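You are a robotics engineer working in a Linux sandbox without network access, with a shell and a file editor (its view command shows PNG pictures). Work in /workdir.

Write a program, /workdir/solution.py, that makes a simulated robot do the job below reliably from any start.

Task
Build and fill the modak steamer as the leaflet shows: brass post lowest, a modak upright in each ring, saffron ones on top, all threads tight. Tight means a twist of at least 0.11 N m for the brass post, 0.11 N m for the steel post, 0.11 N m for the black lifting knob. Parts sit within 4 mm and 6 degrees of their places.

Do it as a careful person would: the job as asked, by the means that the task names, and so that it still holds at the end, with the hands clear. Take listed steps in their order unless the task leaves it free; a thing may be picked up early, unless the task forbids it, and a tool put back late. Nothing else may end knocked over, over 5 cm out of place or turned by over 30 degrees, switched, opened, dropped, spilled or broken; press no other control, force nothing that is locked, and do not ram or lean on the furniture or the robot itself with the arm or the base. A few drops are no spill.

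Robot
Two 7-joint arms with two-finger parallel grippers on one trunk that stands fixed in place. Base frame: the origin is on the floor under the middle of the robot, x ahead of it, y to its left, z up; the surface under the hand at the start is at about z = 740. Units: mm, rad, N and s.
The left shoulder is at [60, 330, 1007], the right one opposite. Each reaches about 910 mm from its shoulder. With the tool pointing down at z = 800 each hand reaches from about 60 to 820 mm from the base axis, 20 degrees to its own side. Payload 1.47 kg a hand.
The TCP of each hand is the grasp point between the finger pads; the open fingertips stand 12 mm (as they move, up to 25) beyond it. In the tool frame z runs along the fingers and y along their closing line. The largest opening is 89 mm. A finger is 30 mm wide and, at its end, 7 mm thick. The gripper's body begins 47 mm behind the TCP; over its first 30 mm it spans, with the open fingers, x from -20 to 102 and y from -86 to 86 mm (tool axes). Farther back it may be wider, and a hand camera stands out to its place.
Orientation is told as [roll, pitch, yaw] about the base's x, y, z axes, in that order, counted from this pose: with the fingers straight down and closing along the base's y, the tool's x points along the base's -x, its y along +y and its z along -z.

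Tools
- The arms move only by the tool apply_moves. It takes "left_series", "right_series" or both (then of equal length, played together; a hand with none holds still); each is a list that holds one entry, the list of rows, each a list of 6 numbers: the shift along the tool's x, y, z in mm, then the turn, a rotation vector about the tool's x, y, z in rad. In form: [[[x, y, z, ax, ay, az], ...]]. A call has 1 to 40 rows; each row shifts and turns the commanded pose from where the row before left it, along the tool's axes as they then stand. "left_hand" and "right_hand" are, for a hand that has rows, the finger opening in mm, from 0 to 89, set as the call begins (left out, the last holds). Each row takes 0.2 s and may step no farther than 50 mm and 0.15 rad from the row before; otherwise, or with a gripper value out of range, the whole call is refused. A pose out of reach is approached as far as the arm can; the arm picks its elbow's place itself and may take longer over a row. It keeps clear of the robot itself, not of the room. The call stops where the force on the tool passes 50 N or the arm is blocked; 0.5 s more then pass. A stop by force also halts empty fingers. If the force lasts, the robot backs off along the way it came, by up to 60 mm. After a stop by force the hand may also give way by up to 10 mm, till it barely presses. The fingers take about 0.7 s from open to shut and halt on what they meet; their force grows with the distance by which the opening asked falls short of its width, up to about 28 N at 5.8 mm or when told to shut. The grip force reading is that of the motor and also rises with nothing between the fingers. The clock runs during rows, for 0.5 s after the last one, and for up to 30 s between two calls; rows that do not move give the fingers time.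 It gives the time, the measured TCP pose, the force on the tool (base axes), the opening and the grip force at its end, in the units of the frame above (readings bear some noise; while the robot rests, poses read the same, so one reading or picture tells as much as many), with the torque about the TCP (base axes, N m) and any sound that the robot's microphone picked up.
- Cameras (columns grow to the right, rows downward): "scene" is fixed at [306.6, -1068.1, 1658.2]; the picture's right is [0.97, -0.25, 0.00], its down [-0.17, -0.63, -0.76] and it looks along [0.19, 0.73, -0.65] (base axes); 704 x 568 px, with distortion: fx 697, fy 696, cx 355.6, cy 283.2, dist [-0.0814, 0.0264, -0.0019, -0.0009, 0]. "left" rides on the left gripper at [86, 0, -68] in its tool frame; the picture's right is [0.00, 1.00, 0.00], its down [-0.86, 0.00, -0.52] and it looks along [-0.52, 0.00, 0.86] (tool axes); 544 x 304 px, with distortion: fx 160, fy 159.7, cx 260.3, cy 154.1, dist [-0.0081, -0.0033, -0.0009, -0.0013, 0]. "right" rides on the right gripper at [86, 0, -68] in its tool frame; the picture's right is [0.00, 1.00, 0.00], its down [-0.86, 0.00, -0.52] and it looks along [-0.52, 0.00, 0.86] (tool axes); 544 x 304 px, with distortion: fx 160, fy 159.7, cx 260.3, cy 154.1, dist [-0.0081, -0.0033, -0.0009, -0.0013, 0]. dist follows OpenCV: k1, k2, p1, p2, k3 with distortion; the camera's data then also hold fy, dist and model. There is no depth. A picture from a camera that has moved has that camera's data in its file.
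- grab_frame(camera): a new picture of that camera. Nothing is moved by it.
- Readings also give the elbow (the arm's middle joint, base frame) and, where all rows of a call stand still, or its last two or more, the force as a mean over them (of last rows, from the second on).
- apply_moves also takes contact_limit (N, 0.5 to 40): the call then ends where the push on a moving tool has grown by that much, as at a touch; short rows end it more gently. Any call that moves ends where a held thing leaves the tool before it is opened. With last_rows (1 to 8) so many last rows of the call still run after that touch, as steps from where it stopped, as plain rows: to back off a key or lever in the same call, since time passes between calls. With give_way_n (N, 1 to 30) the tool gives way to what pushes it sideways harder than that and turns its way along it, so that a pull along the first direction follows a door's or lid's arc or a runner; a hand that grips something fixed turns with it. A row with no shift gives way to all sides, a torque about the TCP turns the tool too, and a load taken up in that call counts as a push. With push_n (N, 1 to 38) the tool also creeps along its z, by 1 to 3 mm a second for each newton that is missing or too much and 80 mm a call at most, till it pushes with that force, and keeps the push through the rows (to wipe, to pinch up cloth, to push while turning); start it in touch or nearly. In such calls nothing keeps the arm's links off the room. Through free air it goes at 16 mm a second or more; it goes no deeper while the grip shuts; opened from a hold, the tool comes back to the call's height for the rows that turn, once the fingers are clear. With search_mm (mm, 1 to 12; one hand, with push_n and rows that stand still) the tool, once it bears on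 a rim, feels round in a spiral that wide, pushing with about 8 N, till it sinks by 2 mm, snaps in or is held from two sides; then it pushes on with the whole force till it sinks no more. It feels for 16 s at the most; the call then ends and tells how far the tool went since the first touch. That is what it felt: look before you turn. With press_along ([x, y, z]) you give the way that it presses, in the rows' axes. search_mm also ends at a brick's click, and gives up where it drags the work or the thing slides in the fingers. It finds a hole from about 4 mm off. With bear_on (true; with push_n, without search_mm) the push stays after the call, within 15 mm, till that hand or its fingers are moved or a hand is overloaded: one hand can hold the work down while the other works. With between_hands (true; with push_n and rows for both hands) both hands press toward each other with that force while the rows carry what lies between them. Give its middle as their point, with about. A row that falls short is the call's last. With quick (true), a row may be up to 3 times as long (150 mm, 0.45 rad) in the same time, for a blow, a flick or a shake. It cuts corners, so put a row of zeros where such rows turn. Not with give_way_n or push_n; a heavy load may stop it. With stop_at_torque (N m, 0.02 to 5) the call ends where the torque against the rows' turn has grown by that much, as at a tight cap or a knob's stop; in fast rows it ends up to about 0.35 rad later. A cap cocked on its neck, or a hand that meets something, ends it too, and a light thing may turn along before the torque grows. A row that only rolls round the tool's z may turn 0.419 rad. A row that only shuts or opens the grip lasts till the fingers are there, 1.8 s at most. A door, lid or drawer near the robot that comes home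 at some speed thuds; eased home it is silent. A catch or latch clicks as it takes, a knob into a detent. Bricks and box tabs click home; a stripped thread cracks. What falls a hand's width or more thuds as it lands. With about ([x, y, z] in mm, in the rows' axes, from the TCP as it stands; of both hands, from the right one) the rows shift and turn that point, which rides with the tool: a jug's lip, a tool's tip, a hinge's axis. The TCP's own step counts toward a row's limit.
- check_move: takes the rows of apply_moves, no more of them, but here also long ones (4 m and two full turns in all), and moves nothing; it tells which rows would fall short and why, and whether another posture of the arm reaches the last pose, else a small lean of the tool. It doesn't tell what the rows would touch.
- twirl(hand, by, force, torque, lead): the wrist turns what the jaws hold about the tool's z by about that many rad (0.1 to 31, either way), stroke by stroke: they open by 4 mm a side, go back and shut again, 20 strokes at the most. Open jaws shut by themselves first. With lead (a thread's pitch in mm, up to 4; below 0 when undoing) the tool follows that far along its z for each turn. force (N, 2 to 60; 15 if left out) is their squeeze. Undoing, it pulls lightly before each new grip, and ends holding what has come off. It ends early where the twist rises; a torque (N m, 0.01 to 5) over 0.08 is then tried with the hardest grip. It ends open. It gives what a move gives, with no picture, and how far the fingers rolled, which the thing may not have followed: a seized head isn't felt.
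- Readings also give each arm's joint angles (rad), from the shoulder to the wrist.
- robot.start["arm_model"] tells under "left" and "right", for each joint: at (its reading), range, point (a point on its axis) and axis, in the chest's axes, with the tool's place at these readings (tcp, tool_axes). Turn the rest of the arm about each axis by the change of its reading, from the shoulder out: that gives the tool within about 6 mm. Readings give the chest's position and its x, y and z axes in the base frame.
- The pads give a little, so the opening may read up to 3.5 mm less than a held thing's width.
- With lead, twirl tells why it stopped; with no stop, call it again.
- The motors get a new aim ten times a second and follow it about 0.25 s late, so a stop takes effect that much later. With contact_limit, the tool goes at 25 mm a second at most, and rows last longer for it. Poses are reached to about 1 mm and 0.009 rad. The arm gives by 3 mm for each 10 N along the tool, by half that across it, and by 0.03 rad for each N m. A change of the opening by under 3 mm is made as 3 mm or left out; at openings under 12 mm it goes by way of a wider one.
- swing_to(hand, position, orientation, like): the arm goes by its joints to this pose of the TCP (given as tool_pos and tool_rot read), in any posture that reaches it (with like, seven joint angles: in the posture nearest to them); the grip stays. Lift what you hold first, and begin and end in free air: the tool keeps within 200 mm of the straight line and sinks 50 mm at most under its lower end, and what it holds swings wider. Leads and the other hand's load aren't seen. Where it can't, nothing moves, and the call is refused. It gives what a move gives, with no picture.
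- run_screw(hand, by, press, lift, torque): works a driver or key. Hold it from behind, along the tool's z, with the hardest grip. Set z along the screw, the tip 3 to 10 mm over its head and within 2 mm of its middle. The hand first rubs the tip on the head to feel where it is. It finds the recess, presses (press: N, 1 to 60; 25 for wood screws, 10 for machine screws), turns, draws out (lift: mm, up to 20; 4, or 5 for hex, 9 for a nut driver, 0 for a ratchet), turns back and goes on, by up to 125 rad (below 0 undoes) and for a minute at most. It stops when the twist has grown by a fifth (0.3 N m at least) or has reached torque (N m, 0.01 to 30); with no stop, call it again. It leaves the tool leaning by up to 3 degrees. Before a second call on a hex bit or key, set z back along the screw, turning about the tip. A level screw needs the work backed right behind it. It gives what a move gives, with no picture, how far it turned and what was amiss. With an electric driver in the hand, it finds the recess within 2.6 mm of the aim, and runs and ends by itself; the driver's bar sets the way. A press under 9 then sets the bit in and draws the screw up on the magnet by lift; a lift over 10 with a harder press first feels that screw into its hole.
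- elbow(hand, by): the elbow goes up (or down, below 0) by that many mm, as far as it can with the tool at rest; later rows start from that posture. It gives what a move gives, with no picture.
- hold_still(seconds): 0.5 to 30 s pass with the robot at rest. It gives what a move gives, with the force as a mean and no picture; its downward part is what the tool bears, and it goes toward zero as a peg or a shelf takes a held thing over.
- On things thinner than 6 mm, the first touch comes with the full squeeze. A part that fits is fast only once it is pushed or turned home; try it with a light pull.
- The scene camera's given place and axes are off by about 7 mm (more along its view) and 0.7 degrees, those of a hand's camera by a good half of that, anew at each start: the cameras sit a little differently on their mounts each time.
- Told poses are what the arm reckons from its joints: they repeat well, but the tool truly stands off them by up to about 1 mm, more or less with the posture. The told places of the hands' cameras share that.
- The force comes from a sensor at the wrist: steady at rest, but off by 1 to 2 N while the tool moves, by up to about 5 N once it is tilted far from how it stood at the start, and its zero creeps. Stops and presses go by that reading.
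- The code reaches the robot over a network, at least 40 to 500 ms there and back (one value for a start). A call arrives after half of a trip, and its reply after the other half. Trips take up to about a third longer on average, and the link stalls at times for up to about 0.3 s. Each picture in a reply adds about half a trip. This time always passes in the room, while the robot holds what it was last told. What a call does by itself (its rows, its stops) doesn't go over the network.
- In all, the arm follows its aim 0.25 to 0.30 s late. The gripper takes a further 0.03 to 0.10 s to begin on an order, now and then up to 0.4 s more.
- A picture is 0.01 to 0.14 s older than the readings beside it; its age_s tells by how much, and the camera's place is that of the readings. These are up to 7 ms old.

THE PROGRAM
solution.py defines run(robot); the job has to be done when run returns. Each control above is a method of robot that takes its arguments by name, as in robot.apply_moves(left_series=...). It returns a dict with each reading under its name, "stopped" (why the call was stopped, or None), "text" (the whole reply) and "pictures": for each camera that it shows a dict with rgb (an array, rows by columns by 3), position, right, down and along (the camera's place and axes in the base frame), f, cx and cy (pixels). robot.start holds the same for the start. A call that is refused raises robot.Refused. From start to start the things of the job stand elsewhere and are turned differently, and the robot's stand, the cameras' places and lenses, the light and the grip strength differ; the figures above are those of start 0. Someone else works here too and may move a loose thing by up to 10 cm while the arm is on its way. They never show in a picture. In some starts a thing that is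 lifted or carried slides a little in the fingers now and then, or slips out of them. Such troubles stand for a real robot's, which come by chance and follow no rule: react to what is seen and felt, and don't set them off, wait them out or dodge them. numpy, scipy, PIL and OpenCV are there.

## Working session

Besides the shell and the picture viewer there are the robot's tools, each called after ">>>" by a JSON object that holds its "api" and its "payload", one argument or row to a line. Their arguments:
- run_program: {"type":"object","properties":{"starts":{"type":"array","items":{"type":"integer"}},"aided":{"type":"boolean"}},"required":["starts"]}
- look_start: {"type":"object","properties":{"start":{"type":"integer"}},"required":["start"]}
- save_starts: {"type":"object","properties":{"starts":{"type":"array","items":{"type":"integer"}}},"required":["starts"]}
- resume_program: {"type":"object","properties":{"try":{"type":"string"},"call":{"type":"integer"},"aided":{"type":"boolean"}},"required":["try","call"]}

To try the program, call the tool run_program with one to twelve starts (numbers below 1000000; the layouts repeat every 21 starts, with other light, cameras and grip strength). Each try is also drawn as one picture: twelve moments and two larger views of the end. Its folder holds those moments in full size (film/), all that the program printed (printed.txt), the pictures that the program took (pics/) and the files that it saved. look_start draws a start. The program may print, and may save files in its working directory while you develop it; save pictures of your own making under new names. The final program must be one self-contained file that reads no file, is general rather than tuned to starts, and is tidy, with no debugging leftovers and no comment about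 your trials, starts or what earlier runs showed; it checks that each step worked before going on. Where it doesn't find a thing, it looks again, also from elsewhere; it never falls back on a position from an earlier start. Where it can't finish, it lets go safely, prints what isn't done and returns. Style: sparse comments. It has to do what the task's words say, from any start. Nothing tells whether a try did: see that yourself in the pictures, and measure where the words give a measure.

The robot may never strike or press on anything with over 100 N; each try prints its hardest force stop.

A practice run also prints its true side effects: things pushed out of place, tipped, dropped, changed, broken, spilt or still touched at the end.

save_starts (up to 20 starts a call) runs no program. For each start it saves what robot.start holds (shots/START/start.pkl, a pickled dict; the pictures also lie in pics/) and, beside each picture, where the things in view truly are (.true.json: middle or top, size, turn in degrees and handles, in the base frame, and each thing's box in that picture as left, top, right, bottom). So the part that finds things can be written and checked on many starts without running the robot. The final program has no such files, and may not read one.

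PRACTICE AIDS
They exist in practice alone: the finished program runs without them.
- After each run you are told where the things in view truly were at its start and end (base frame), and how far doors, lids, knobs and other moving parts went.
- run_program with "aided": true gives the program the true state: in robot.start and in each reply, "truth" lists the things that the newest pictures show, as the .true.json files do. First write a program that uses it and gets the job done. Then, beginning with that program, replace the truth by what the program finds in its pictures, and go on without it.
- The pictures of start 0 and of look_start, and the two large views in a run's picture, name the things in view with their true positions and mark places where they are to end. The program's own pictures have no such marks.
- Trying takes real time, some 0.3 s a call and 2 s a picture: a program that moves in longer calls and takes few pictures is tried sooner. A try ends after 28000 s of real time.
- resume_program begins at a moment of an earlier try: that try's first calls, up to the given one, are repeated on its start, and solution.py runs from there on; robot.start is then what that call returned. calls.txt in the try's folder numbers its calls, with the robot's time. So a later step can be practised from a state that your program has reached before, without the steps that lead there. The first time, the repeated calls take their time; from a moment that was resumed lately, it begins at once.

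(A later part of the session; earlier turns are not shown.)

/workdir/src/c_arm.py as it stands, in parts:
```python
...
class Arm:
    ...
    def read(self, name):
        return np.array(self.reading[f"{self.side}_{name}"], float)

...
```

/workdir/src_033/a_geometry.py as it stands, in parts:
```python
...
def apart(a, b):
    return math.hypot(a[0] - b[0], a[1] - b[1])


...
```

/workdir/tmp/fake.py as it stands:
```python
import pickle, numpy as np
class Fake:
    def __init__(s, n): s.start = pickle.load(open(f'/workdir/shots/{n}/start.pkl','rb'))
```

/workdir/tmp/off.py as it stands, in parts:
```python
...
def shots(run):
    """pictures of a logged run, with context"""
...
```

>>> {"api": "run_program", "payload": {
  "starts": [42,43,44,45,46,47,48,49,50,51]
}}

```text
start 42: the program ran to its end; ended at 1653 s after 810 calls; force stops 0; side effects: none; picture: runs/042_start42/film.png
truly, at the start (base frame, mm): steamer base middle [620.0, -50.0, 763.0], turned -90.0 degrees; steamer plate middle [507.0, 173.0, 747.0], turned -123.0 degrees; white modak middle [519.0, -171.0, 761.0], turned -167.0 degrees; white modak middle [734.0, -297.0, 761.0], turned -178.0 degrees; white modak middle [564.0, -367.0, 761.0], turned 107.0 degrees; white modak middle [611.0, -184.0, 761.0], turned 165.0 degrees; steamer plate middle [696.0, 435.0, 747.0], turned -34.0 degrees; white modak middle [745.0, -29.0, 761.0], turned 79.0 degrees; white modak middle [509.0, -440.0, 761.0], turned -174.0 degrees; white modak middle [812.0, -293.0, 761.0], turned -104.0 degrees; white modak middle [781.0, -218.0, 761.0], turned 0.0 degrees; steamer plate middle [760.0, 190.0, 747.0], turned -65.0 degrees; saffron modak middle [455.0, -246.0, 761.0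], turned 47.0 degrees; saffron modak middle [420.0, -364.0, 761.0], turned -63.0 degrees; saffron modak middle [689.0, -449.0, 761.0], turned -5.0 degrees; saffron modak middle [449.0, -12.0, 761.0], turned -53.0 degrees
truly, at the end (base frame, mm): steamer base middle [621.0, -49.0, 763.0], turned -94.0 degrees; steamer plate middle [622.0, -49.0, 779.0], turned -94.0 degrees; white modak middle [572.0, -44.0, 796.0], turned 169.0 degrees; white modak middle [670.0, -56.0, 857.0], turned 102.0 degrees; white modak middle [617.0, -98.0, 796.0], turned -154.0 degrees; steamer plate middle [622.0, -49.0, 840.0], turned -9.0 degrees; white modak middle [672.0, -52.0, 796.0], turned 52.0 degrees; white modak middle [573.0, -42.0, 857.0], turned -114.0 degrees; white modak middle [614.0, -97.0, 857.0], turned 71.0 degrees; steamer plate middle [622.0, -49.0, 901.0], turned -107.0 degrees; saffron modak middle [637.0, -2.0, 918.0], turned 108.0 degrees; saffron modak middle [669.0, -64.0, 918.0], turned -74.0 degrees; saffron modak middle [574.0, -35.0, 918.0], turned -12.0 degrees; saffron modak middle [606.0, -96.0, 918.0], turned -45.0 degrees; brass post middle [621.0, -49.0, 811.0], turned -102.0 degrees; steel post middle [621.0, -49.0, 872.0], turned -68.0 degrees
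brass post: SLIP
brass post: SLIP
smodak: a modak does not stand in the middle of its ring
the steamer is built and filled
calls 810 pics 165 t 1652.7

start 43: the program ran to its end; ended at 1661 s after 729 calls; force stops 0; side effects: none; picture: runs/042_start43/film.png
truly, at the start (base frame, mm): steamer base middle [698.0, 94.0, 763.0], turned 0.0 degrees; steamer plate middle [546.0, 318.0, 747.0], turned -99.0 degrees; white modak middle [562.0, -24.0, 761.0], turned -97.0 degrees; white modak middle [766.0, -76.0, 761.0], turned 136.0 degrees; white modak middle [654.0, -138.0, 761.0], turned 47.0 degrees; white modak middle [836.0, -202.0, 761.0], turned -142.0 degrees; steamer plate middle [732.0, 579.0, 747.0], turned 7.0 degrees; white modak middle [870.0, -48.0, 761.0], turned 87.0 degrees; white modak middle [758.0, -249.0, 761.0], turned -163.0 degrees; white modak middle [712.0, -355.0, 761.0], turned -103.0 degrees; white modak middle [632.0, -354.0, 761.0], turned -115.0 degrees; steamer plate middle [803.0, 340.0, 747.0], turned -49.0 degrees; saffron modak middle [498.0, 89.0, 761.0], turned -129.0 degrees; saffron modak middle [560.0, -233.0, 761.0], turned 109.0 degrees; saffron modak middle [472.0, -88.0, 761.0], turned -98.0 degrees; saffron modak middle [467.0, -233.0, 761.0], turned -77.0 degrees
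truly, at the end (base frame, mm): steamer base middle [696.0, 91.0, 763.0], turned -9.0 degrees; steamer plate middle [697.0, 92.0, 779.0], turned -99.0 degrees; white modak middle [688.0, 42.0, 796.0], turned -163.0 degrees; white modak middle [648.0, 98.0, 796.0], turned 20.0 degrees; white modak middle [686.0, 42.0, 857.0], turned -73.0 degrees; steamer plate middle [697.0, 92.0, 840.0], turned -101.0 degrees; white modak middle [648.0, 101.0, 857.0], turned 42.0 degrees; white modak middle [707.0, 140.0, 857.0], turned -129.0 degrees; white modak middle [744.0, 81.0, 857.0], turned -150.0 degrees; white modak middle [747.0, 83.0, 796.0], turned -172.0 degrees; steamer plate middle [697.0, 92.0, 901.0], turned -106.0 degrees; saffron modak middle [710.0, 139.0, 918.0], turned 162.0 degrees; saffron modak middle [648.0, 104.0, 918.0], turned 142.0 degrees; saffron modak middle [683.0, 44.0, 918.0], turned -148.0 degrees; saffron modak middle [743.0, 78.0, 918.0], turned -38.0 degrees; brass post middle [696.0, 91.0, 811.0], turned 101.0 degrees
wmodak: a modak does not stand in the middle of its ring
smodak: a modak does not stand in the middle of its ring
the steamer is built and filled
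calls 729 pics 136 t 1660.9

start 44: the program ran to its end; ended at 1513 s after 708 calls; force stops 0; side effects: none; picture: runs/042_start44/film.png
truly, at the start (base frame, mm): steamer base middle [620.0, 150.0, 763.0], turned -90.0 degrees; steamer plate middle [536.0, 360.0, 747.0], turned -90.0 degrees; white modak middle [775.0, -19.0, 761.0], turned -78.0 degrees; white modak middle [695.0, -173.0, 761.0], turned 47.0 degrees; white modak middle [557.0, -294.0, 761.0], turned -49.0 degrees; white modak middle [529.0, -30.0, 761.0], turned 176.0 degrees; steamer plate middle [560.0, 641.0, 747.0], turned 2.0 degrees; white modak middle [609.0, -165.0, 761.0], turned -37.0 degrees; white modak middle [488.0, -95.0, 761.0], turned -56.0 degrees; white modak middle [473.0, 121.0, 761.0], turned 166.0 degrees; white modak middle [677.0, -245.0, 761.0], turned 109.0 degrees; steamer plate middle [811.0, 365.0, 747.0], turned -73.0 degrees; saffron modak middle [468.0, 207.0, 761.0], turned -83.0 degrees; saffron modak middle [719.0, -96.0, 761.0], turned -127.0 degrees; saffron modak middle [793.0, -184.0, 761.0], turned -105.0 degrees; saffron modak middle [701.0, -6.0, 761.0], turned 120.0 degrees
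truly, at the end (base frame, mm): steamer base middle [626.0, 148.0, 763.0], turned -98.0 degrees; steamer plate middle [627.0, 147.0, 779.0], turned 172.0 degrees; white modak middle [579.0, 156.0, 857.0], turned -113.0 degrees; white modak middle [618.0, 97.0, 857.0], turned 112.0 degrees; white modak middle [577.0, 154.0, 796.0], turned -61.0 degrees; white modak middle [621.0, 98.0, 796.0], turned 115.0 degrees; steamer plate middle [627.0, 147.0, 840.0], turned -101.0 degrees; white modak middle [676.0, 137.0, 857.0], turned -6.0 degrees; white modak middle [676.0, 139.0, 796.0], turned -169.0 degrees; white modak middle [637.0, 195.0, 857.0], turned 113.0 degrees; steamer plate middle [626.0, 147.0, 901.0], turned 167.0 degrees; saffron modak middle [675.0, 136.0, 918.0], turned -119.0 degrees; saffron modak middle [639.0, 196.0, 918.0], turned 173.0 degrees; saffron modak middle [578.0, 157.0, 918.0], turned -128.0 degrees; saffron modak middle [616.0, 97.0, 918.0], turned 56.0 degrees; brass post middle [626.0, 148.0, 811.0], turned 54.0 degrees
wmodak: found no clear way
the steamer is built and filled
calls 708 pics 133 t 1513.1

start 45: the program ran to its end; ended at 1952 s after 817 calls; force stops 0; side effects: none; picture: runs/042_start45/film.png
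truly, at the start (base frame, mm): steamer base middle [613.0, 64.0, 763.0], turned -91.0 degrees; steamer plate middle [543.0, 284.0, 747.0], turned -170.0 degrees; white modak middle [757.0, -132.0, 761.0], turned 105.0 degrees; white modak middle [670.0, -108.0, 761.0], turned 67.0 degrees; white modak middle [754.0, -212.0, 761.0], turned 113.0 degrees; white modak middle [532.0, -268.0, 761.0], turned 162.0 degrees; steamer plate middle [518.0, 514.0, 747.0], turned 94.0 degrees; white modak middle [667.0, -200.0, 761.0], turned 80.0 degrees; white modak middle [605.0, -363.0, 761.0], turned 164.0 degrees; white modak middle [472.0, -60.0, 761.0], turned 157.0 degrees; white modak middle [565.0, -84.0, 761.0], turned 33.0 degrees; steamer plate middle [864.0, 339.0, 747.0], turned -12.0 degrees; saffron modak middle [475.0, 47.0, 761.0], turned 58.0 degrees; saffron modak middle [355.0, -166.0, 761.0], turned -148.0 degrees; saffron modak middle [496.0, -337.0, 761.0], turned 152.0 degrees; saffron modak middle [759.0, -321.0, 761.0], turned 106.0 degrees
truly, at the end (base frame, mm): steamer base middle [613.0, 68.0, 763.0], turned -96.0 degrees; steamer plate middle [614.0, 68.0, 779.0], turned 174.0 degrees; white modak middle [564.0, 66.0, 857.0], turned 92.0 degrees; white modak middle [663.0, 69.0, 857.0], turned 40.0 degrees; white modak middle [612.0, 118.0, 857.0], turned -164.0 degrees; white modak middle [663.0, 64.0, 796.0], turned 149.0 degrees; steamer plate middle [614.0, 68.0, 840.0], turned 1.0 degrees; white modak middle [616.0, 18.0, 857.0], turned 161.0 degrees; white modak middle [563.0, 73.0, 796.0], turned 161.0 degrees; white modak middle [609.0, 18.0, 796.0], turned 92.0 degrees; steamer plate middle [614.0, 68.0, 901.0], turned 0.0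 degrees; saffron modak middle [615.0, 21.0, 918.0], turned 86.0 degrees; saffron modak middle [665.0, 69.0, 918.0], turned -88.0 degrees; saffron modak middle [612.0, 121.0, 918.0], turned -177.0 degrees; saffron modak middle [565.0, 67.0, 918.0], turned 107.0 degrees; brass post middle [613.0, 68.0, 811.0], turned 22.0 degrees
knob: the knob did not go over the stud
smodak: found no clear way
the steamer is built and filled
calls 817 pics 136 t 1951.6

start 46: the program ran to its end; ended at 1020 s after 467 calls; force stops 0; side effects: none; picture: runs/042_start46/film.png
truly, at the start (base frame, mm): steamer base middle [629.0, 101.0, 763.0], turned -91.0 degrees; steamer plate middle [541.0, 329.0, 747.0], turned -86.0 degrees; white modak middle [646.0, -109.0, 761.0], turned -165.0 degrees; white modak middle [796.0, -79.0, 761.0], turned 76.0 degrees; white modak middle [397.0, -130.0, 761.0], turned -74.0 degrees; white modak middle [558.0, -79.0, 761.0], turned -132.0 degrees; steamer plate middle [681.0, 586.0, 747.0], turned 132.0 degrees; white modak middle [439.0, 195.0, 761.0], turned -70.0 degrees; white modak middle [733.0, -149.0, 761.0], turned 2.0 degrees; white modak middle [645.0, -209.0, 761.0], turned -128.0 degrees; white modak middle [733.0, -64.0, 761.0], turned -178.0 degrees; steamer plate middle [770.0, 327.0, 747.0], turned -35.0 degrees; saffron modak middle [482.0, -27.0, 761.0], turned 30.0 degrees; saffron modak middle [404.0, 36.0, 761.0], turned -59.0 degrees; saffron modak middle [556.0, -197.0, 761.0], turned 120.0 degrees; saffron modak middle [474.0, -258.0, 761.0], turned -51.0 degrees
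truly, at the end (base frame, mm): steamer base middle [628.0, 99.0, 763.0], turned -94.0 degrees; steamer plate middle [628.0, 98.0, 779.0], turned 177.0 degrees; white modak middle [678.0, 102.0, 857.0], turned -115.0 degrees; white modak middle [623.0, 150.0, 857.0], turned 150.0 degrees; white modak middle [679.0, 96.0, 796.0], turned -23.0 degrees; white modak middle [625.0, 49.0, 796.0], turned 174.0 degrees; steamer plate middle [628.0, 98.0, 840.0], turned 3.0 degrees; white modak middle [630.0, 148.0, 796.0], turned -143.0 degrees; white modak middle [630.0, 50.0, 857.0], turned 79.0 degrees; white modak middle [577.0, 102.0, 796.0], turned -142.0 degrees; white modak middle [721.0, 19.0, 761.0], turned -175.0 degrees; steamer plate middle [770.0, 327.0, 747.0], turned -35.0 degrees; saffron modak middle [482.0, -27.0, 761.0], turned 30.0 degrees; saffron modak middle [404.0, 36.0, 761.0], turned -59.0 degrees; saffron modak middle [556.0, -197.0, 761.0], turned 120.0 degrees; saffron modak middle [474.0, -258.0, 761.0], turned -51.0 degrees
wmodak: cannot get at the wmodak
wmodak: cannot get at the wmodak
wmodak: cannot get at the wmodak
wmodak: cannot get at the wmodak
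wmodak: cannot get at the wmodak
wmodak: cannot get at the wmodak
wmodak: cannot get at the wmodak
wmodak: cannot get at the wmodak
wmodak: cannot get at the wmodak
wmodak: cannot get at the wmodak
not done: wmodak, plate, knob, smodak, smodak, smodak, smodak
calls 467 pics 99 t 1020.4

start 47: the program ran to its end; ended at 2407 s after 989 calls; force stops 0; side effects: none; picture: runs/042_start47/film.png
truly, at the start (base frame, mm): steamer base middle [620.0, -79.0, 763.0], turned -90.0 degrees; steamer plate middle [508.0, 121.0, 747.0], turned -106.0 degrees; white modak middle [533.0, -398.0, 761.0], turned -68.0 degrees; white modak middle [768.0, -375.0, 761.0], turned 165.0 degrees; white modak middle [441.0, -176.0, 761.0], turned -8.0 degrees; white modak middle [799.0, -152.0, 761.0], turned -46.0 degrees; steamer plate middle [720.0, 359.0, 747.0], turned -100.0 degrees; white modak middle [517.0, -288.0, 761.0], turned 74.0 degrees; white modak middle [583.0, -333.0, 761.0], turned -98.0 degrees; white modak middle [384.0, -250.0, 761.0], turned 32.0 degrees; white modak middle [651.0, -345.0, 761.0], turned -41.0 degrees; steamer plate middle [789.0, 159.0, 747.0], turned -55.0 degrees; saffron modak middle [771.0, -262.0, 761.0], turned 124.0 degrees; saffron modak middle [413.0, -31.0, 761.0], turned -98.0 degrees; saffron modak middle [486.0, -39.0, 761.0], turned -168.0 degrees; saffron modak middle [698.0, -467.0, 761.0], turned 54.0 degrees
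truly, at the end (base frame, mm): steamer base middle [638.0, -68.0, 763.0], turned -151.0 degrees; steamer plate middle [639.0, -68.0, 779.0], turned -61.0 degrees; white modak middle [614.0, -26.0, 796.0], turned -122.0 degrees; white modak middle [592.0, -90.0, 857.0], turned -171.0 degrees; white modak middle [681.0, -48.0, 796.0], turned -2.0 degrees; white modak middle [619.0, -24.0, 857.0], turned -126.0 degrees; steamer plate middle [638.0, -68.0, 840.0], turned -156.0 degrees; white modak middle [594.0, -93.0, 796.0], turned 98.0 degrees; white modak middle [657.0, -116.0, 857.0], turned -166.0 degrees; white modak middle [660.0, -112.0, 796.0], turned -32.0 degrees; white modak middle [684.0, -50.0, 857.0], turned -25.0 degrees; steamer plate middle [638.0, -69.0, 901.0], turned -151.0 degrees; saffron modak middle [595.0, -94.0, 918.0], turned 147.0 degrees; saffron modak middle [663.0, -114.0, 918.0], turned 163.0 degrees; saffron modak middle [681.0, -46.0, 918.0], turned -172.0 degrees; saffron modak middle [615.0, -26.0, 918.0], turned 44.0 degrees
brass post: SLIP
wmodak: a modak does not stand in the middle of its ring
wmodak: the fingers met something
knob: SLIP
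smodak: SLIP
the steamer is built and filled
calls 989 pics 219 t 2407.2

start 48: the program ran to its end; ended at 1692 s after 812 calls; force stops 0; side effects: none; picture: runs/042_start48/film.png
truly, at the start (base frame, mm): steamer base middle [620.0, 0.0, 763.0], turned -90.0 degrees; steamer plate middle [546.0, 209.0, 747.0], turned -6.0 degrees; white modak middle [647.0, -164.0, 761.0], turned 33.0 degrees; white modak middle [400.0, -28.0, 761.0], turned -95.0 degrees; white modak middle [560.0, -213.0, 761.0], turned 10.0 degrees; white modak middle [742.0, -343.0, 761.0], turned 85.0 degrees; steamer plate middle [618.0, 467.0, 747.0], turned -93.0 degrees; white modak middle [473.0, -118.0, 761.0], turned 40.0 degrees; white modak middle [774.0, -206.0, 761.0], turned -39.0 degrees; white modak middle [814.0, -98.0, 761.0], turned 123.0 degrees; white modak middle [661.0, -293.0, 761.0], turned -53.0 degrees; steamer plate middle [781.0, 228.0, 747.0], turned -40.0 degrees; saffron modak middle [539.0, -129.0, 761.0], turned -173.0 degrees; saffron modak middle [584.0, -301.0, 761.0], turned 165.0 degrees; saffron modak middle [399.0, -230.0, 761.0], turned 52.0 degrees; saffron modak middle [694.0, -452.0, 761.0], turned 63.0 degrees
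truly, at the end (base frame, mm): steamer base middle [622.0, 3.0, 763.0], turned -109.0 degrees; steamer plate middle [623.0, 3.0, 779.0], turned 71.0 degrees; white modak middle [607.0, -43.0, 796.0], turned 87.0 degrees; white modak middle [668.0, -12.0, 796.0], turned -156.0 degrees; white modak middle [574.0, 22.0, 796.0], turned -14.0 degrees; white modak middle [641.0, 51.0, 857.0], turned 154.0 degrees; steamer plate middle [622.0, 4.0, 840.0], turned -110.0 degrees; white modak middle [639.0, 50.0, 796.0], turned 84.0 degrees; white modak middle [607.0, -42.0, 857.0], turned 22.0 degrees; white modak middle [576.0, 22.0, 857.0], turned 95.0 degrees; white modak middle [668.0, -12.0, 857.0], turned -66.0 degrees; steamer plate middle [623.0, 4.0, 901.0], turned -112.0 degrees; saffron modak middle [642.0, 50.0, 918.0], turned 148.0 degrees; saffron modak middle [605.0, -43.0, 918.0], turned -140.0 degrees; saffron modak middle [669.0, -15.0, 918.0], turned 87.0 degrees; saffron modak middle [578.0, 23.0, 918.0], turned 53.0 degrees
plate: the plate rests on the stud
plate: the plate rests on the stud
the steamer is built and filled
calls 812 pics 143 t 1692.1

start 49: the program ran to its end; ended at 1720 s after 771 calls; force stops 0; side effects: none; picture: runs/042_start49/film.png
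truly, at the start (base frame, mm): steamer base middle [509.0, 167.0, 763.0], turned 98.0 degrees; steamer plate middle [508.0, 399.0, 747.0], turned 178.0 degrees; white modak middle [512.0, -209.0, 761.0], turned 102.0 degrees; white modak middle [604.0, -110.0, 761.0], turned -100.0 degrees; white modak middle [632.0, -273.0, 761.0], turned 132.0 degrees; white modak middle [314.0, -224.0, 761.0], turned -112.0 degrees; steamer plate middle [577.0, 649.0, 747.0], turned 41.0 degrees; white modak middle [819.0, 54.0, 761.0], turned 161.0 degrees; white modak middle [816.0, -31.0, 761.0], turned 17.0 degrees; white modak middle [692.0, -22.0, 761.0], turned 64.0 degrees; white modak middle [806.0, -135.0, 761.0], turned -78.0 degrees; steamer plate middle [744.0, 363.0, 747.0], turned -40.0 degrees; saffron modak middle [561.0, -26.0, 761.0], turned -142.0 degrees; saffron modak middle [324.0, -149.0, 761.0], turned 133.0 degrees; saffron modak middle [701.0, 53.0, 761.0], turned 23.0 degrees; saffron modak middle [392.0, -81.0, 761.0], turned -89.0 degrees
truly, at the end (base frame, mm): steamer base middle [513.0, 163.0, 763.0], turned 67.0 degrees; steamer plate middle [512.0, 163.0, 779.0], turned 59.0 degrees; white modak middle [538.0, 205.0, 796.0], turned 40.0 degrees; white modak middle [471.0, 190.0, 796.0], turned -153.0 degrees; white modak middle [487.0, 118.0, 796.0], turned -175.0 degrees; white modak middle [554.0, 137.0, 796.0], turned -126.0 degrees; steamer plate middle [513.0, 164.0, 840.0], turned -41.0 degrees; white modak middle [480.0, 123.0, 857.0], turned -140.0 degrees; white modak middle [477.0, 198.0, 857.0], turned -36.0 degrees; white modak middle [551.0, 131.0, 857.0], turned -2.0 degrees; white modak middle [546.0, 199.0, 857.0],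 turned -43.0 degrees; steamer plate middle [513.0, 163.0, 901.0], turned -124.0 degrees; saffron modak middle [485.0, 119.0, 918.0], turned -50.0 degrees; saffron modak middle [555.0, 135.0, 918.0], turned 161.0 degrees; saffron modak middle [471.0, 191.0, 918.0], turned 12.0 degrees; saffron modak middle [540.0, 203.0, 918.0], turned 11.0 degrees
wmodak: SLIP
the steamer is built and filled
calls 771 pics 151 t 1720.2

start 50: the program ran to its end; ended at 1611 s after 720 calls; force stops 0; side effects: none; picture: runs/042_start50/film.png
truly, at the start (base frame, mm): steamer base middle [645.0, 51.0, 763.0], turned -95.0 degrees; steamer plate middle [575.0, 245.0, 747.0], turned -90.0 degrees; white modak middle [403.0, 46.0, 761.0], turned 65.0 degrees; white modak middle [607.0, -94.0, 761.0], turned 175.0 degrees; white modak middle [729.0, -163.0, 761.0], turned -145.0 degrees; white modak middle [630.0, -284.0, 761.0], turned 91.0 degrees; steamer plate middle [590.0, 445.0, 747.0], turned 150.0 degrees; white modak middle [411.0, -282.0, 761.0], turned -121.0 degrees; white modak middle [643.0, -178.0, 761.0], turned 47.0 degrees; white modak middle [824.0, -247.0, 761.0], turned -57.0 degrees; white modak middle [484.0, -22.0, 761.0], turned -42.0 degrees; steamer plate middle [884.0, 299.0, 747.0], turned -68.0 degrees; saffron modak middle [720.0, 254.0, 761.0], turned -30.0 degrees; saffron modak middle [433.0, -161.0, 761.0], turned -94.0 degrees; saffron modak middle [509.0, -232.0, 761.0], turned -86.0 degrees; saffron modak middle [738.0, -264.0, 761.0], turned 48.0 degrees
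truly, at the end (base frame, mm): steamer base middle [649.0, 54.0, 763.0], turned -93.0 degrees; steamer plate middle [649.0, 54.0, 779.0], turned 0.0 degrees; white modak middle [648.0, 5.0, 796.0], turned 123.0 degrees; white modak middle [640.0, 101.0, 857.0], turned -73.0 degrees; white modak middle [696.0, 63.0, 857.0], turned 108.0 degrees; steamer plate middle [649.0, 53.0, 840.0], turned -169.0 degrees; white modak middle [698.0, 55.0, 796.0], turned -61.0 degrees; white modak middle [658.0, 5.0, 857.0], turned 133.0 degrees; white modak middle [600.0, 45.0, 857.0], turned -53.0 degrees; white modak middle [598.0, 54.0, 796.0], turned -2.0 degrees; steamer plate middle [649.0, 53.0, 901.0], turned -167.0 degrees; saffron modak middle [640.0, 103.0, 918.0], turned -100.0 degrees; saffron modak middle [698.0, 65.0, 918.0], turned -29.0 degrees; saffron modak middle [660.0, 3.0, 918.0], turned -112.0 degrees; saffron modak middle [601.0, 42.0, 918.0], turned 57.0 degrees; brass post middle [649.0, 54.0, 811.0], turned 0.0 degrees
wmodak: found no clear way
moving the wmodak clear of the stack: cannot get at the wmodak
moving the wmodak clear of the stack: cannot get at the wmodak
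the steamer is built and filled
calls 720 pics 134 t 1611.1

start 51: the program ran to its end; ended at 1578 s after 761 calls; force stops 0; side effects: none; picture: runs/042_start51/film.png
truly, at the start (base frame, mm): steamer base middle [620.0, 250.0, 763.0], turned -90.0 degrees; steamer plate middle [371.0, 397.0, 747.0], turned 49.0 degrees; white modak middle [439.0, 241.0, 761.0], turned 105.0 degrees; white modak middle [604.0, -244.0, 761.0], turned -174.0 degrees; white modak middle [692.0, 56.0, 761.0], turned 86.0 degrees; white modak middle [364.0, 31.0, 761.0], turned -54.0 degrees; steamer plate middle [703.0, 697.0, 747.0], turned -12.0 degrees; white modak middle [751.0, 105.0, 761.0], turned -180.0 degrees; white modak middle [773.0, -89.0, 761.0], turned 36.0 degrees; white modak middle [438.0, -50.0, 761.0], turned -90.0 degrees; white modak middle [478.0, 117.0, 761.0], turned -57.0 degrees; steamer plate middle [700.0, 503.0, 747.0], turned -1.0 degrees; saffron modak middle [526.0, -28.0, 761.0], turned -162.0 degrees; saffron modak middle [677.0, 123.0, 761.0], turned 150.0 degrees; saffron modak middle [563.0, -148.0, 761.0], turned -64.0 degrees; saffron modak middle [775.0, -2.0, 761.0], turned 129.0 degrees
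truly, at the end (base frame, mm): steamer base middle [622.0, 247.0, 763.0], turned -93.0 degrees; steamer plate middle [623.0, 247.0, 779.0], turned -3.0 degrees; white modak middle [673.0, 248.0, 796.0], turned 123.0 degrees; white modak middle [672.0, 239.0, 857.0], turned -135.0 degrees; white modak middle [628.0, 297.0, 857.0], turned 23.0 degrees; steamer plate middle [622.0, 247.0, 901.0], turned 170.0 degrees; white modak middle [616.0, 198.0, 857.0], turned 102.0 degrees; white modak middle [574.0, 251.0, 857.0], turned 8.0 degrees; white modak middle [574.0, 249.0, 796.0], turned -49.0 degrees; white modak middle [620.0, 195.0, 796.0], turned -123.0 degrees; steamer plate middle [622.0, 247.0, 840.0], turned -96.0 degrees; saffron modak middle [614.0, 198.0, 918.0], turned 135.0 degrees; saffron modak middle [671.0, 239.0, 918.0], turned 78.0 degrees; saffron modak middle [632.0, 295.0, 918.0], turned 59.0 degrees; saffron modak middle [573.0, 256.0, 918.0], turned 144.0 degrees; brass post middle [622.0, 247.0, 811.0], turned -124.0 degrees
wmodak: a modak does not stand in the middle of its ring
wmodak: a modak does not stand in the middle of its ring
the steamer is built and filled
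calls 761 pics 140 t 1577.8
```

```bash
cd /workdir; ls runs | tail -12; cat tmp/lg.sh; grep -n "^ *[<>!]" runs/042_start46/log.txt | tail -150 | cut -c1-170 | head -120
```

```text
041_start39
041_start41
042_start42
042_start43
042_start44
042_start45
042_start46
042_start47
042_start48
042_start49
042_start50
042_start51
#!/bin/bash
# lg.sh run pattern nth before after [width]
n=$(grep -n "$2" runs/$1/log.txt | sed -n "$3p" | cut -d: -f1); sed -n "$((n-$4)),$((n+$5))p" runs/$1/log.txt | sed "s/^ *//; s/apply //; s/stopped in row/row/; s/(.* hand): the //; s/'//g; s/contact_limit/cl/; s/stop_at_torque/tq/; s/  */ /g; s/ Tz [-0-9.]*//; s/left_hand\|right_hand/h/" | cut -c1-${6:-125}
813:   < find_stack .
815:   > ring_offset right 0 . 3.4
816:   < ring_offset [0.   0.25]
817:   > ring_offset right 3 . 3.4
818:   < ring_offset [-1.25  1.75]
819:   > ring_offset right 1 . 2.8
820:   < ring_offset [-2.5   1.25]
821:  < check_rings True
822: > add_modak white modak
823:  > clear_plate
824:  > fetch white modak .
825:   > plan white modak@723.1,17.5 h0 .
826:   < plan plan(right tilt 29 w38 -> None)
827:   > inspect right white modak@723.1,17.5 h0
831:   < inspect white modak@720.9,20.7 h0
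832:   > plan white modak@720.9,20.7 h0 .
833:    > plan_aside white modak@720.9,20.7 h0
834:   > obstacle white modak@720.9,20.7 h0
835:    !! cannot get at the white modak
836:   !! cannot get at the white modak
837:  !! cannot get at the white modak
838: > recover
840: > add_modak white modak
841:  > clear_plate
842:  > fetch white modak .
843:   > plan white modak@720.9,20.7 h0 .
844:    > plan_aside white modak@720.9,20.7 h0
845:   > park .
847:   > inspect left white modak@720.9,20.7 h0
851:   < inspect white modak@720.7,20.9 h0
852:   > plan white modak@720.7,20.9 h0 .
853:    > plan_aside white modak@720.7,20.9 h0
854:   > obstacle white modak@720.7,20.9 h0
855:    !! cannot get at the white modak
856:   !! cannot get at the white modak
857:  !! cannot get at the white modak
858: > recover
860: > add_modak white modak
861:  > clear_plate
862:  > fetch white modak .
863:   > plan white modak@720.7,20.9 h0 .
864:    > plan_aside white modak@720.7,20.9 h0
865:   > inspect left white modak@720.7,20.9 h0
869:   < inspect white modak@720.8,21.0 h0
870:   > plan white modak@720.8,21.0 h0 .
871:    > plan_aside white modak@720.8,21.0 h0
872:   > obstacle white modak@720.8,21.0 h0
873:    !! cannot get at the white modak
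874:   !! cannot get at the white modak
875:  !! cannot get at the white modak
876: > recover
878: > add_modak white modak
879:  > clear_plate
880:  > fetch white modak .
881:   > plan white modak@720.8,21.0 h0 .
882:    > plan_aside white modak@720.8,21.0 h0
883:   > inspect left white modak@720.8,21.0 h0
887:   < inspect white modak@720.6,20.9 h0
888:   > plan white modak@720.6,20.9 h0 .
889:    > plan_aside white modak@720.6,20.9 h0
890:   > obstacle white modak@720.6,20.9 h0
891:    !! cannot get at the white modak
892:   !! cannot get at the white modak
893:  !! cannot get at the white modak
894: > recover
896: > add_modak white modak
897:  > clear_plate
898:  > fetch white modak .
899:   > plan white modak@720.6,20.9 h0 .
900:    > plan_aside white modak@720.6,20.9 h0
901:   > inspect left white modak@720.6,20.9 h0
905:   < inspect white modak@720.8,20.7 h0
906:   > plan white modak@720.8,20.7 h0 .
907:    > plan_aside white modak@720.8,20.7 h0
908:   > obstacle white modak@720.8,20.7 h0
909:    !! cannot get at the white modak
910:   !! cannot get at the white modak
911:  !! cannot get at the white modak
912: > recover
914: > add_modak white modak
915:  > clear_plate
916:  > fetch white modak .
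917:   > plan white modak@720.8,20.7 h0 .
918:    > plan_aside white modak@720.8,20.7 h0
919:   > inspect left white modak@720.8,20.7 h0
923:   < inspect white modak@720.8,20.9 h0
924:   > plan white modak@720.8,20.9 h0 .
925:    > plan_aside white modak@720.8,20.9 h0
926:   > obstacle white modak@720.8,20.9 h0
927:    !! cannot get at the white modak
928:   !! cannot get at the white modak
929:  !! cannot get at the white modak
930: > recover
932: > add_modak white modak
933:  > clear_plate
934:  > fetch white modak .
935:   > plan white modak@720.8,20.9 h0 .
936:    > plan_aside white modak@720.8,20.9 h0
937:   > inspect left white modak@720.8,20.9 h0
941:   < inspect white modak@720.7,20.9 h0
942:   > plan white modak@720.7,20.9 h0 .
943:    > plan_aside white modak@720.7,20.9 h0
944:   > obstacle white modak@720.7,20.9 h0
945:    !! cannot get at the white modak
946:   !! cannot get at the white modak
947:  !! cannot get at the white modak
948: > recover
950: > add_modak white modak
951:  > clear_plate
952:  > fetch white modak .
953:   > plan white modak@720.7,20.9 h0 .
954:    > plan_aside white modak@720.7,20.9 h0
955:   > inspect left white modak@720.7,20.9 h0
959:   < inspect white modak@720.8,20.5 h0
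960:   > plan white modak@720.8,20.5 h0 .
961:    > plan_aside white modak@720.8,20.5 h0
962:   > obstacle white modak@720.8,20.5 h0
963:    !! cannot get at the white modak
964:   !! cannot get at the white modak
965:  !! cannot get at the white modak
```

View /workdir/runs/042_start46/film.png

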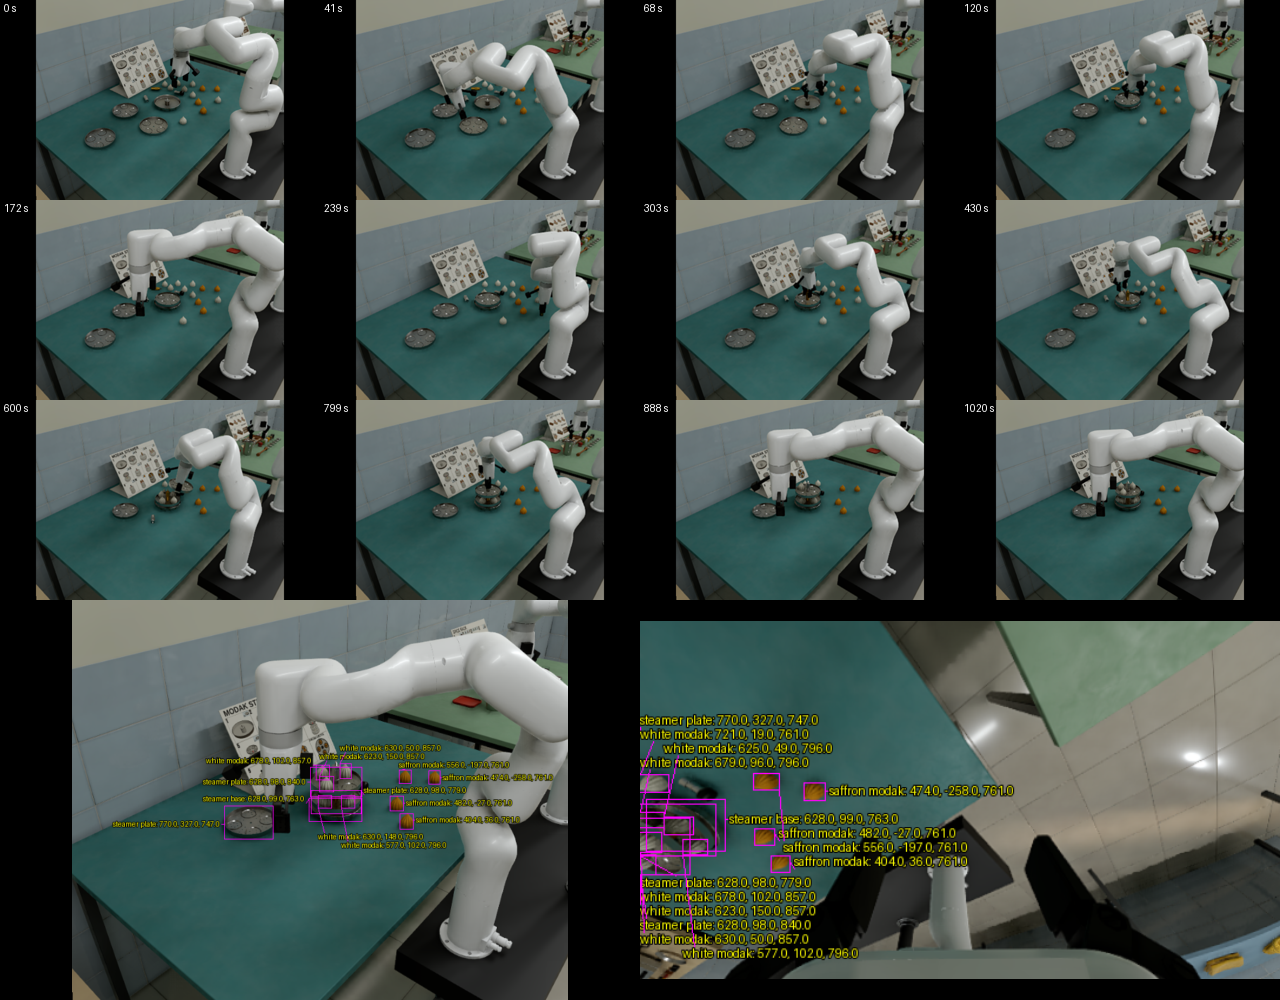

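```bash
cd /workdir; grep -n "look_ahead\|move_aside\|white modak@7[23][0-9]\.[0-9],\(-6\|1\|2\)\|> add_\|< fetch" runs/042_start46/log.txt | head -60 | cut -c1-150; cat tmp/off.py; cat tmp/mc.py
```

```text
49: > add_plate
75:  < fetch left
109: > add_rod brass post
153:  > look_ahead 1
222:  < fetch left
286: > add_modak white modak
307:  < fetch left
332: > add_modak white modak
352:  < fetch left
379: > add_modak white modak
399:  < fetch left
428: > add_modak white modak
451:  < fetch right
482: > add_plate
483:  > look_ahead 2
484:   > move_aside steel post@766.9,146.5 h146 lying
531:  < fetch left
568: > add_rod steel post
622:  < fetch left
677: > add_modak white modak
698:  < fetch left
723: > add_modak white modak
746:  < fetch right
773: > add_modak white modak
793:  < fetch right
822: > add_modak white modak
825:   > plan white modak@723.1,17.5 h0 .
827:   > inspect right white modak@723.1,17.5 h0
830:    fit white modak@720.9,20.7 h0 0.059
831:   < inspect white modak@720.9,20.7 h0
832:   > plan white modak@720.9,20.7 h0 .
833:    > plan_aside white modak@720.9,20.7 h0
834:   > obstacle white modak@720.9,20.7 h0
840: > add_modak white modak
843:   > plan white modak@720.9,20.7 h0 .
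844:    > plan_aside white modak@720.9,20.7 h0
847:   > inspect left white modak@720.9,20.7 h0
850:    fit white modak@720.7,20.9 h0 0.080
851:   < inspect white modak@720.7,20.9 h0
852:   > plan white modak@720.7,20.9 h0 .
853:    > plan_aside white modak@720.7,20.9 h0
854:   > obstacle white modak@720.7,20.9 h0
860: > add_modak white modak
863:   > plan white modak@720.7,20.9 h0 .
864:    > plan_aside white modak@720.7,20.9 h0
865:   > inspect left white modak@720.7,20.9 h0
868:    fit white modak@720.8,21.0 h0 0.096
869:   < inspect white modak@720.8,21.0 h0
870:   > plan white modak@720.8,21.0 h0 .
871:    > plan_aside white modak@720.8,21.0 h0
872:   > obstacle white modak@720.8,21.0 h0
878: > add_modak white modak
881:   > plan white modak@720.8,21.0 h0 .
882:    > plan_aside white modak@720.8,21.0 h0
883:   > inspect left white modak@720.8,21.0 h0
886:    fit white modak@720.6,20.9 h0 0.080
887:   < inspect white modak@720.6,20.9 h0
888:   > plan white modak@720.6,20.9 h0 .
889:    > plan_aside white modak@720.6,20.9 h0
890:   > obstacle white modak@720.6,20.9 h0
import sys,time,glob,json,pickle,os
sys.path.insert(0,'/workdir/tmp')
from fake import Fake
for f in sorted(glob.glob('/workdir/src/*.py')): exec(compile(open(f).read(),f,'exec'))
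np.set_printoptions(precision=2, suppress=True, linewidth=200)
CAMR=np.array([[0,1,0],[-0.856,0,-0.517],[-0.517,0,0.856]]).T
class FakeArm:
    def __init__(s,side): s.side=side; s.mount=np.eye(4); s.opening=89; s.tool=np.eye(4)
def load(f, arm, opening=89):
    d=json.load(open(f[:-4]+'.json')); d['rgb']=cv2.imread(f)[:,:,::-1].copy()
    R=np.array([d['right'],d['down'],d['along']]).T@CAMR.T
    arm.tool=pose(np.array(d['position'])-R@CAMERA,R); arm.opening=opening
    p=Picture(d,arm); p.name=f; return p
def load_run(run):
    arms={s:FakeArm(s) for s in('left','right')}
    return [load(f,arms[f.split('_')[-1][:-4]]) for f in sorted(glob.glob(run+'/pics/*.png')) if '/000_' not in f and 'scene' not in f], arms
def truth(s):
    t=json.load(open(f'/workdir/shots/{s%21}/pics/000_scene.true.json'))
    return t if isinstance(t,list) else t.get('things',t)
def top(im): return np.ascontiguousarray(im[::-1,::-1])
def load_cal(run):
    ps,arms=load_run(run); m,log=pickle.load(open(run+'/log.pkl','rb'))
    for s in arms: arms[s].mount=m[s]
    return ps,arms,log
def surveys(ps): return [p for p in ps if p.told[2,3]>1010]
def shots(run):
    """pictures of a logged run, with context"""
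    S=pickle.load(open(run+'/shots.pkl','rb')); fs=[f for f in sorted(glob.glob(run+'/pics/*.png'),key=lambda f:int(os.path.basename(f).split('_')[0])) if '/000_' not in f]
    assert len(fs)==len(S),(len(fs),len(S)); out=[]; last={s['side']:s['mount'] for s in S}
    for f,s in zip(fs,S):
        a=FakeArm(s['side']); a.mount=last[s['side']]; a.tool=s['tool']; a.load=s['load']; a.read=lambda n,s=s:s['opening']
        d=json.load(open(f[:-4]+'.json')); d['rgb']=cv2.imread(f)[:,:,::-1].copy()
        p=Picture(d,a); p.name=f; p.info=s; out.append(p)
    return out
def job_at(run,p):
    """a Job as it was when a picture was taken"""
    j=Job.__new__(Job); s=p.info; j.things=[Thing(*t) for t in s['things']]; j.top=s['top']; j.doubts=[]; j.rod,j.filled,j.built=s['above'] if isinstance(s['above'],tuple) else (next(('knob' if len(so)==3 else 'steel post' for so,at in s['above'] if apart(at,(0,0))<5),None),[int(np.argmin([apart(at,r) for r in RINGS])) for so,at in s['above'] if apart(at,(0,0))>5],[]); j.scenery=np.load(run+'/scenery.npz')['s']
    class R: start=Fake(int(run.split('start')[-1])%21).start
    j.arms=[Arm(R,'left'),Arm(R,'right')]; j.working=j.arms[0]
    for a in j.arms: a.calibrated=True
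    return j
def chart_view(j,ps,c,r=200,k=2):
    ch=Chart(ps,j.stack_parts()); th,rest=things_in(ch); (i0,j0),(i1,j1)=cell_of(np.array(c[:2])-r),cell_of(np.array(c[:2])+r)
    a=ch.rgb.clip(0,255).astype(np.uint8)[...,::-1].copy(); b=np.dstack([(ch.cover*200).astype(np.uint8)]*3); b[rest,2]=255; b[~ch.seen]=(90,0,0)
    return np.hstack([cv2.resize(top(x[i0:i1,j0:j1]),(400,400),interpolation=cv2.INTER_NEAREST) for x in(a,b)]),[(t.kind,t.at.round(),round(t.heading),t.lying) for t in th if apart(t.at,c)<r]
exec(open('/workdir/tmp/off.py').read())
if len(sys.argv)>1: exec(open('/workdir/src_033/b_xholds.py').read())
rng=np.random.default_rng(1); res=Counter(); t0=time.time(); bad=[]
for run in ('033_start38','033_start39','033_start41','033_start33'):
    run='/workdir/runs/'+run; ps=shots(run)
    for n in (4,10,15):
        p=next((p for p in ps if isinstance(p.info['above'],tuple) and len(p.info['above'][2])==n),None)
        if p is None: continue
        j=job_at(run,p); j.bumps=[]; j.things=[]; g0=j.ground()
        for k in range(14):
            at=j.top[:2,3]+rng.uniform(104,150)*toward(rng.uniform(0,360))[:2]
            if g0.maps[10][tuple(cell_of(at))]>0: continue
            m=Thing('white modak',at,rng.uniform(0,360),True); j.things=[m]
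            first=next(j.picks(m,j.ground(),j.ground(m)),None)
            res[n,'none' if first is None else 'rough' if first[0].rough else 'plain']+=1
            if first is None: bad.append((n,int(apart(at,j.top[:2,3])),int(heading_of(at-j.top[:2,3])),int(at[0])))
print(sorted(res.items()),'%.0fs'%(time.time()-t0)); print(bad)
```

```bash
cd /workdir; cat > tmp/w46.py <<'E'
exec(open('/workdir/tmp/off.py').read())
run='/workdir/runs/042_start46'; ps=shots(run); last=None
for k,p in enumerate(ps):
    s=p.info
    if not s['things']: continue
    near=[(t[0][:3],tuple(t[1].round())) for t in s['things'] if apart(t[1],(727,-20))<75]
    key=[(a,round(b[0]/8),round(b[1]/8)) for a,b in near]
    if key!=last: print(k+1,s['call'],s['ctx'],len(s['above'][2]),near)
    last=key
E
python3 tmp/w46.py | sed 's/np.float64//g' | cut -c1-220; grep -n "clear way\|cannot get at" -B6 runs/042_start50/log.txt | cut -c1-160 | head -70
```

```text
10 24 ['calibrate'] 0 [('whi', ((732.0), (-68.0)))]
39 97 ['add_rod', 'fetch', 'inspect'] 1 [('whi', ((730.0), (-65.0)))]
40 100 ['add_rod', 'fetch', 'pick'] 1 []
87 420 ['add_modak', 'fetch', 'pick'] 10 [('whi', ((723.0), (18.0)))]
91 440 ['add_modak', 'fetch', 'inspect'] 11 [('whi', ((721.0), (21.0)))]
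98 461 ['add_modak', 'fetch', 'inspect'] 11 [('whi', ((721.0), (20.0)))]
99 464 ['add_modak', 'fetch', 'inspect'] 11 [('whi', ((721.0), (21.0)))]
838-   #458 apply r 7  [650.1, -75.3, 908.6] F [-0.2, 0.8, -0.3] Tz -0.01 w 37.6 5.6 t1012 
839-   #459 pic 91
840-   holes (25, 'T[647.21  53.71 833.6 ][ 0.   0.  11.2]')
841-  < find_stack .
842-    top T[647.21  53.71 833.6 ][ 0.   0.  11.2]
843-  > set_down right .
844:   !! found no clear way
845:  !! found no clear way
--
981-     fit white modak@892.3,-235.6 h230 lying 1.000
982-     fit white modak@891.5,-238.8 h315 lying 1.000
983-     fit white modak@891.6,-238.9 h316 lying 1.000
984-    < inspect white modak@890.5,-239.9 h0
985-    > plan_aside white modak@890.5,-239.9 h0 None
986-    > obstacle white modak@890.5,-239.9 h0
987:     !! cannot get at the white modak
988:    !! cannot get at the white modak
--
1010-     fit white modak@894.1,-237.6 h212 lying 1.000
1011-     fit white modak@891.2,-234.1 h264 lying 1.000
1012-     fit white modak@890.3,-238.2 h322 lying 1.000
1013-    < inspect white modak@890.1,-238.7 h0
1014-    > plan_aside white modak@890.1,-238.7 h0 None
1015-    > obstacle white modak@890.1,-238.7 h0
1016:     !! cannot get at the white modak
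1017:    !! cannot get at the white modak
```

```bash
cd /workdir; for r in 42 43 44 45 47 48 49 50 51; do echo $r; python3 tmp/gf2.py 042_start$r 2>&1 | tail -3 | cut -c1-300; done; cat tmp/gf2.py
```

```text
42
042_start42 35.7>38.0/4.4 35.7>37.6/5.2 35.7>38.0/6.4 35.7>38.0/4.7 35.7>38.0/3.9 35.7>38.4/5.9 35.7>37.6/3.5 35.7>37.6/3.2 35.7>38.0/6.5 35.7>38.0/6.0 35.7>38.4/5.3 35.7>37.6/5.1 35.7>38.4/5.0
43
042_start43 35.7>37.6/3.7 35.7>38.4/5.8 35.7>38.0/5.6 35.7>38.4/5.2 35.7>37.6/5.7 35.7>38.4/6.1 35.7>37.6/5.6 35.7>38.0/5.8 35.7>37.6/5.7 35.7>38.0/5.4 35.7>37.6/5.4 35.7>38.4/6.1 35.7>38.0/5.2 35.7>38.0/5.2 35.7>38.0/5.0
44
042_start44 35.7>38.0/6.0 35.7>37.6/4.5 35.7>38.4/5.7 35.7>38.4/4.6 35.7>38.4/5.6 35.7>37.6/4.0 35.7>37.6/4.1 35.7>38.0/6.1 35.7>37.6/3.4 35.7>37.6/3.5 35.7>38.4/5.2 35.7>38.0/4.4 35.7>38.4/4.7
45
042_start45 35.7>38.3/5.6 35.7>38.1/6.9 35.7>38.3/6.2 35.7>37.5/5.0 35.7>38.1/6.6 35.7>38.3/4.2 35.7>37.5/4.4 35.7>38.3/5.5 35.7>38.3/6.7 35.7>38.3/4.6 35.7>38.1/4.0 35.7>38.1/7.0 35.7>37.5/4.8
47
042_start47 35.7>37.6/5.4 35.7>37.6/6.7 35.7>38.0/6.5 35.7>37.6/6.0 35.7>37.6/6.2 35.7>37.2/6.9 35.7>37.6/4.4 35.7>38.0/6.0 35.7>37.2/5.6 35.7>37.6/7.2 35.7>38.0/6.7 35.7>37.2/5.3 35.7>37.2/3.9 35.7>37.2/5.6 35.7>38.0/6.5
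   rw 533.1,-399.8 h0 w38 z769.2: 35.7>38.0/8.4 37.0>38.8/3.5
48
042_start48 35.7>37.7/3.2 35.7>37.7/3.8 35.7>37.7/3.5 35.7>38.4/5.0 35.7>37.9/5.0 35.7>38.4/4.9 35.7>37.7/3.4 35.7>37.2/2.9 35.7>37.7/4.7 35.7>37.7/5.0 35.7>37.7/3.7 35.7>37.2/3.9
49
042_start49 35.7>37.7/3.8 35.7>38.5/4.9 35.7>38.5/6.0 35.7>38.5/5.1 35.7>38.5/6.9 35.7>38.1/5.3 35.7>38.1/4.4 35.7>38.5/4.7 35.7>38.5/5.4 35.7>37.7/3.9 35.7>37.7/4.7 35.7>37.7/3.8 35.7>37.7/4.0
50
042_start50 35.7>38.3/6.8 35.7>38.3/6.9 35.7>37.6/4.2 35.7>38.3/6.6 35.7>38.0/4.8 35.7>38.3/7.2 35.7>37.6/6.2 35.7>38.0/6.3 35.7>38.0/6.3 35.7>37.6/6.2 35.7>38.0/6.5 35.7>38.0/6.4 35.7>37.6/4.2
51
042_start51 35.7>38.5/6.2 35.7>38.5/5.9 35.7>38.1/4.1 35.7>38.5/5.7 35.7>37.7/3.9 35.7>38.1/4.4 35.7>38.5/5.9 35.7>38.1/3.7 35.7>37.7/3.1 35.7>38.5/5.1 35.7>38.5/4.8 35.7>38.1/4.4 35.7>38.5/5.5 35.7>38.1/6.4
import re,sys,glob
for f in sorted(glob.glob('/workdir/runs/%s*/log.txt'%sys.argv[1])):
    L=open(f).read().split('\n'); out=[]; plain=[]
    for i,l in enumerate(L):
        m=re.search(r'> pick (\w)\w+ hold\((\w)\w+ modak@(.*)\)',l)
        if not m: continue
        seq=[];j=i+1;z=None
        while j<len(L) and L[j].lstrip().startswith('#'):
            x=re.search(r"apply . (\d+) (\{.*?\})? ?\[.*?, .*?, (.*?)\] F.* w (\S+) (\S+) t\d+(.*)",L[j]); j+=1
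            if not x: continue
            a=re.search(r"_hand': ([0-9.]+)",x.group(2) or '')
            if a and float(a.group(1))<40.05 and not (seq and float(a.group(1))>asked+3): asked=float(a.group(1)); st='S' if 'STOP' in x.group(6) else ''; z=x.group(3)
            if x.group(1)=='2' and z and len(seq)<7 and not a: seq.append('%s%.1f>%s/%s'%(st,asked,x.group(4),x.group(5)))
        if len(seq)==1: plain.append(seq[0].replace('37.1>',''))
        elif seq and not('lying' in l and '32' in f): out.append('   %s%s %s z%s: '%(m.group(1),m.group(2),m.group(3),z)+' '.join(seq))
    print(f.split('/')[-2],*plain); print(*out,sep='\n') if out else 0
```

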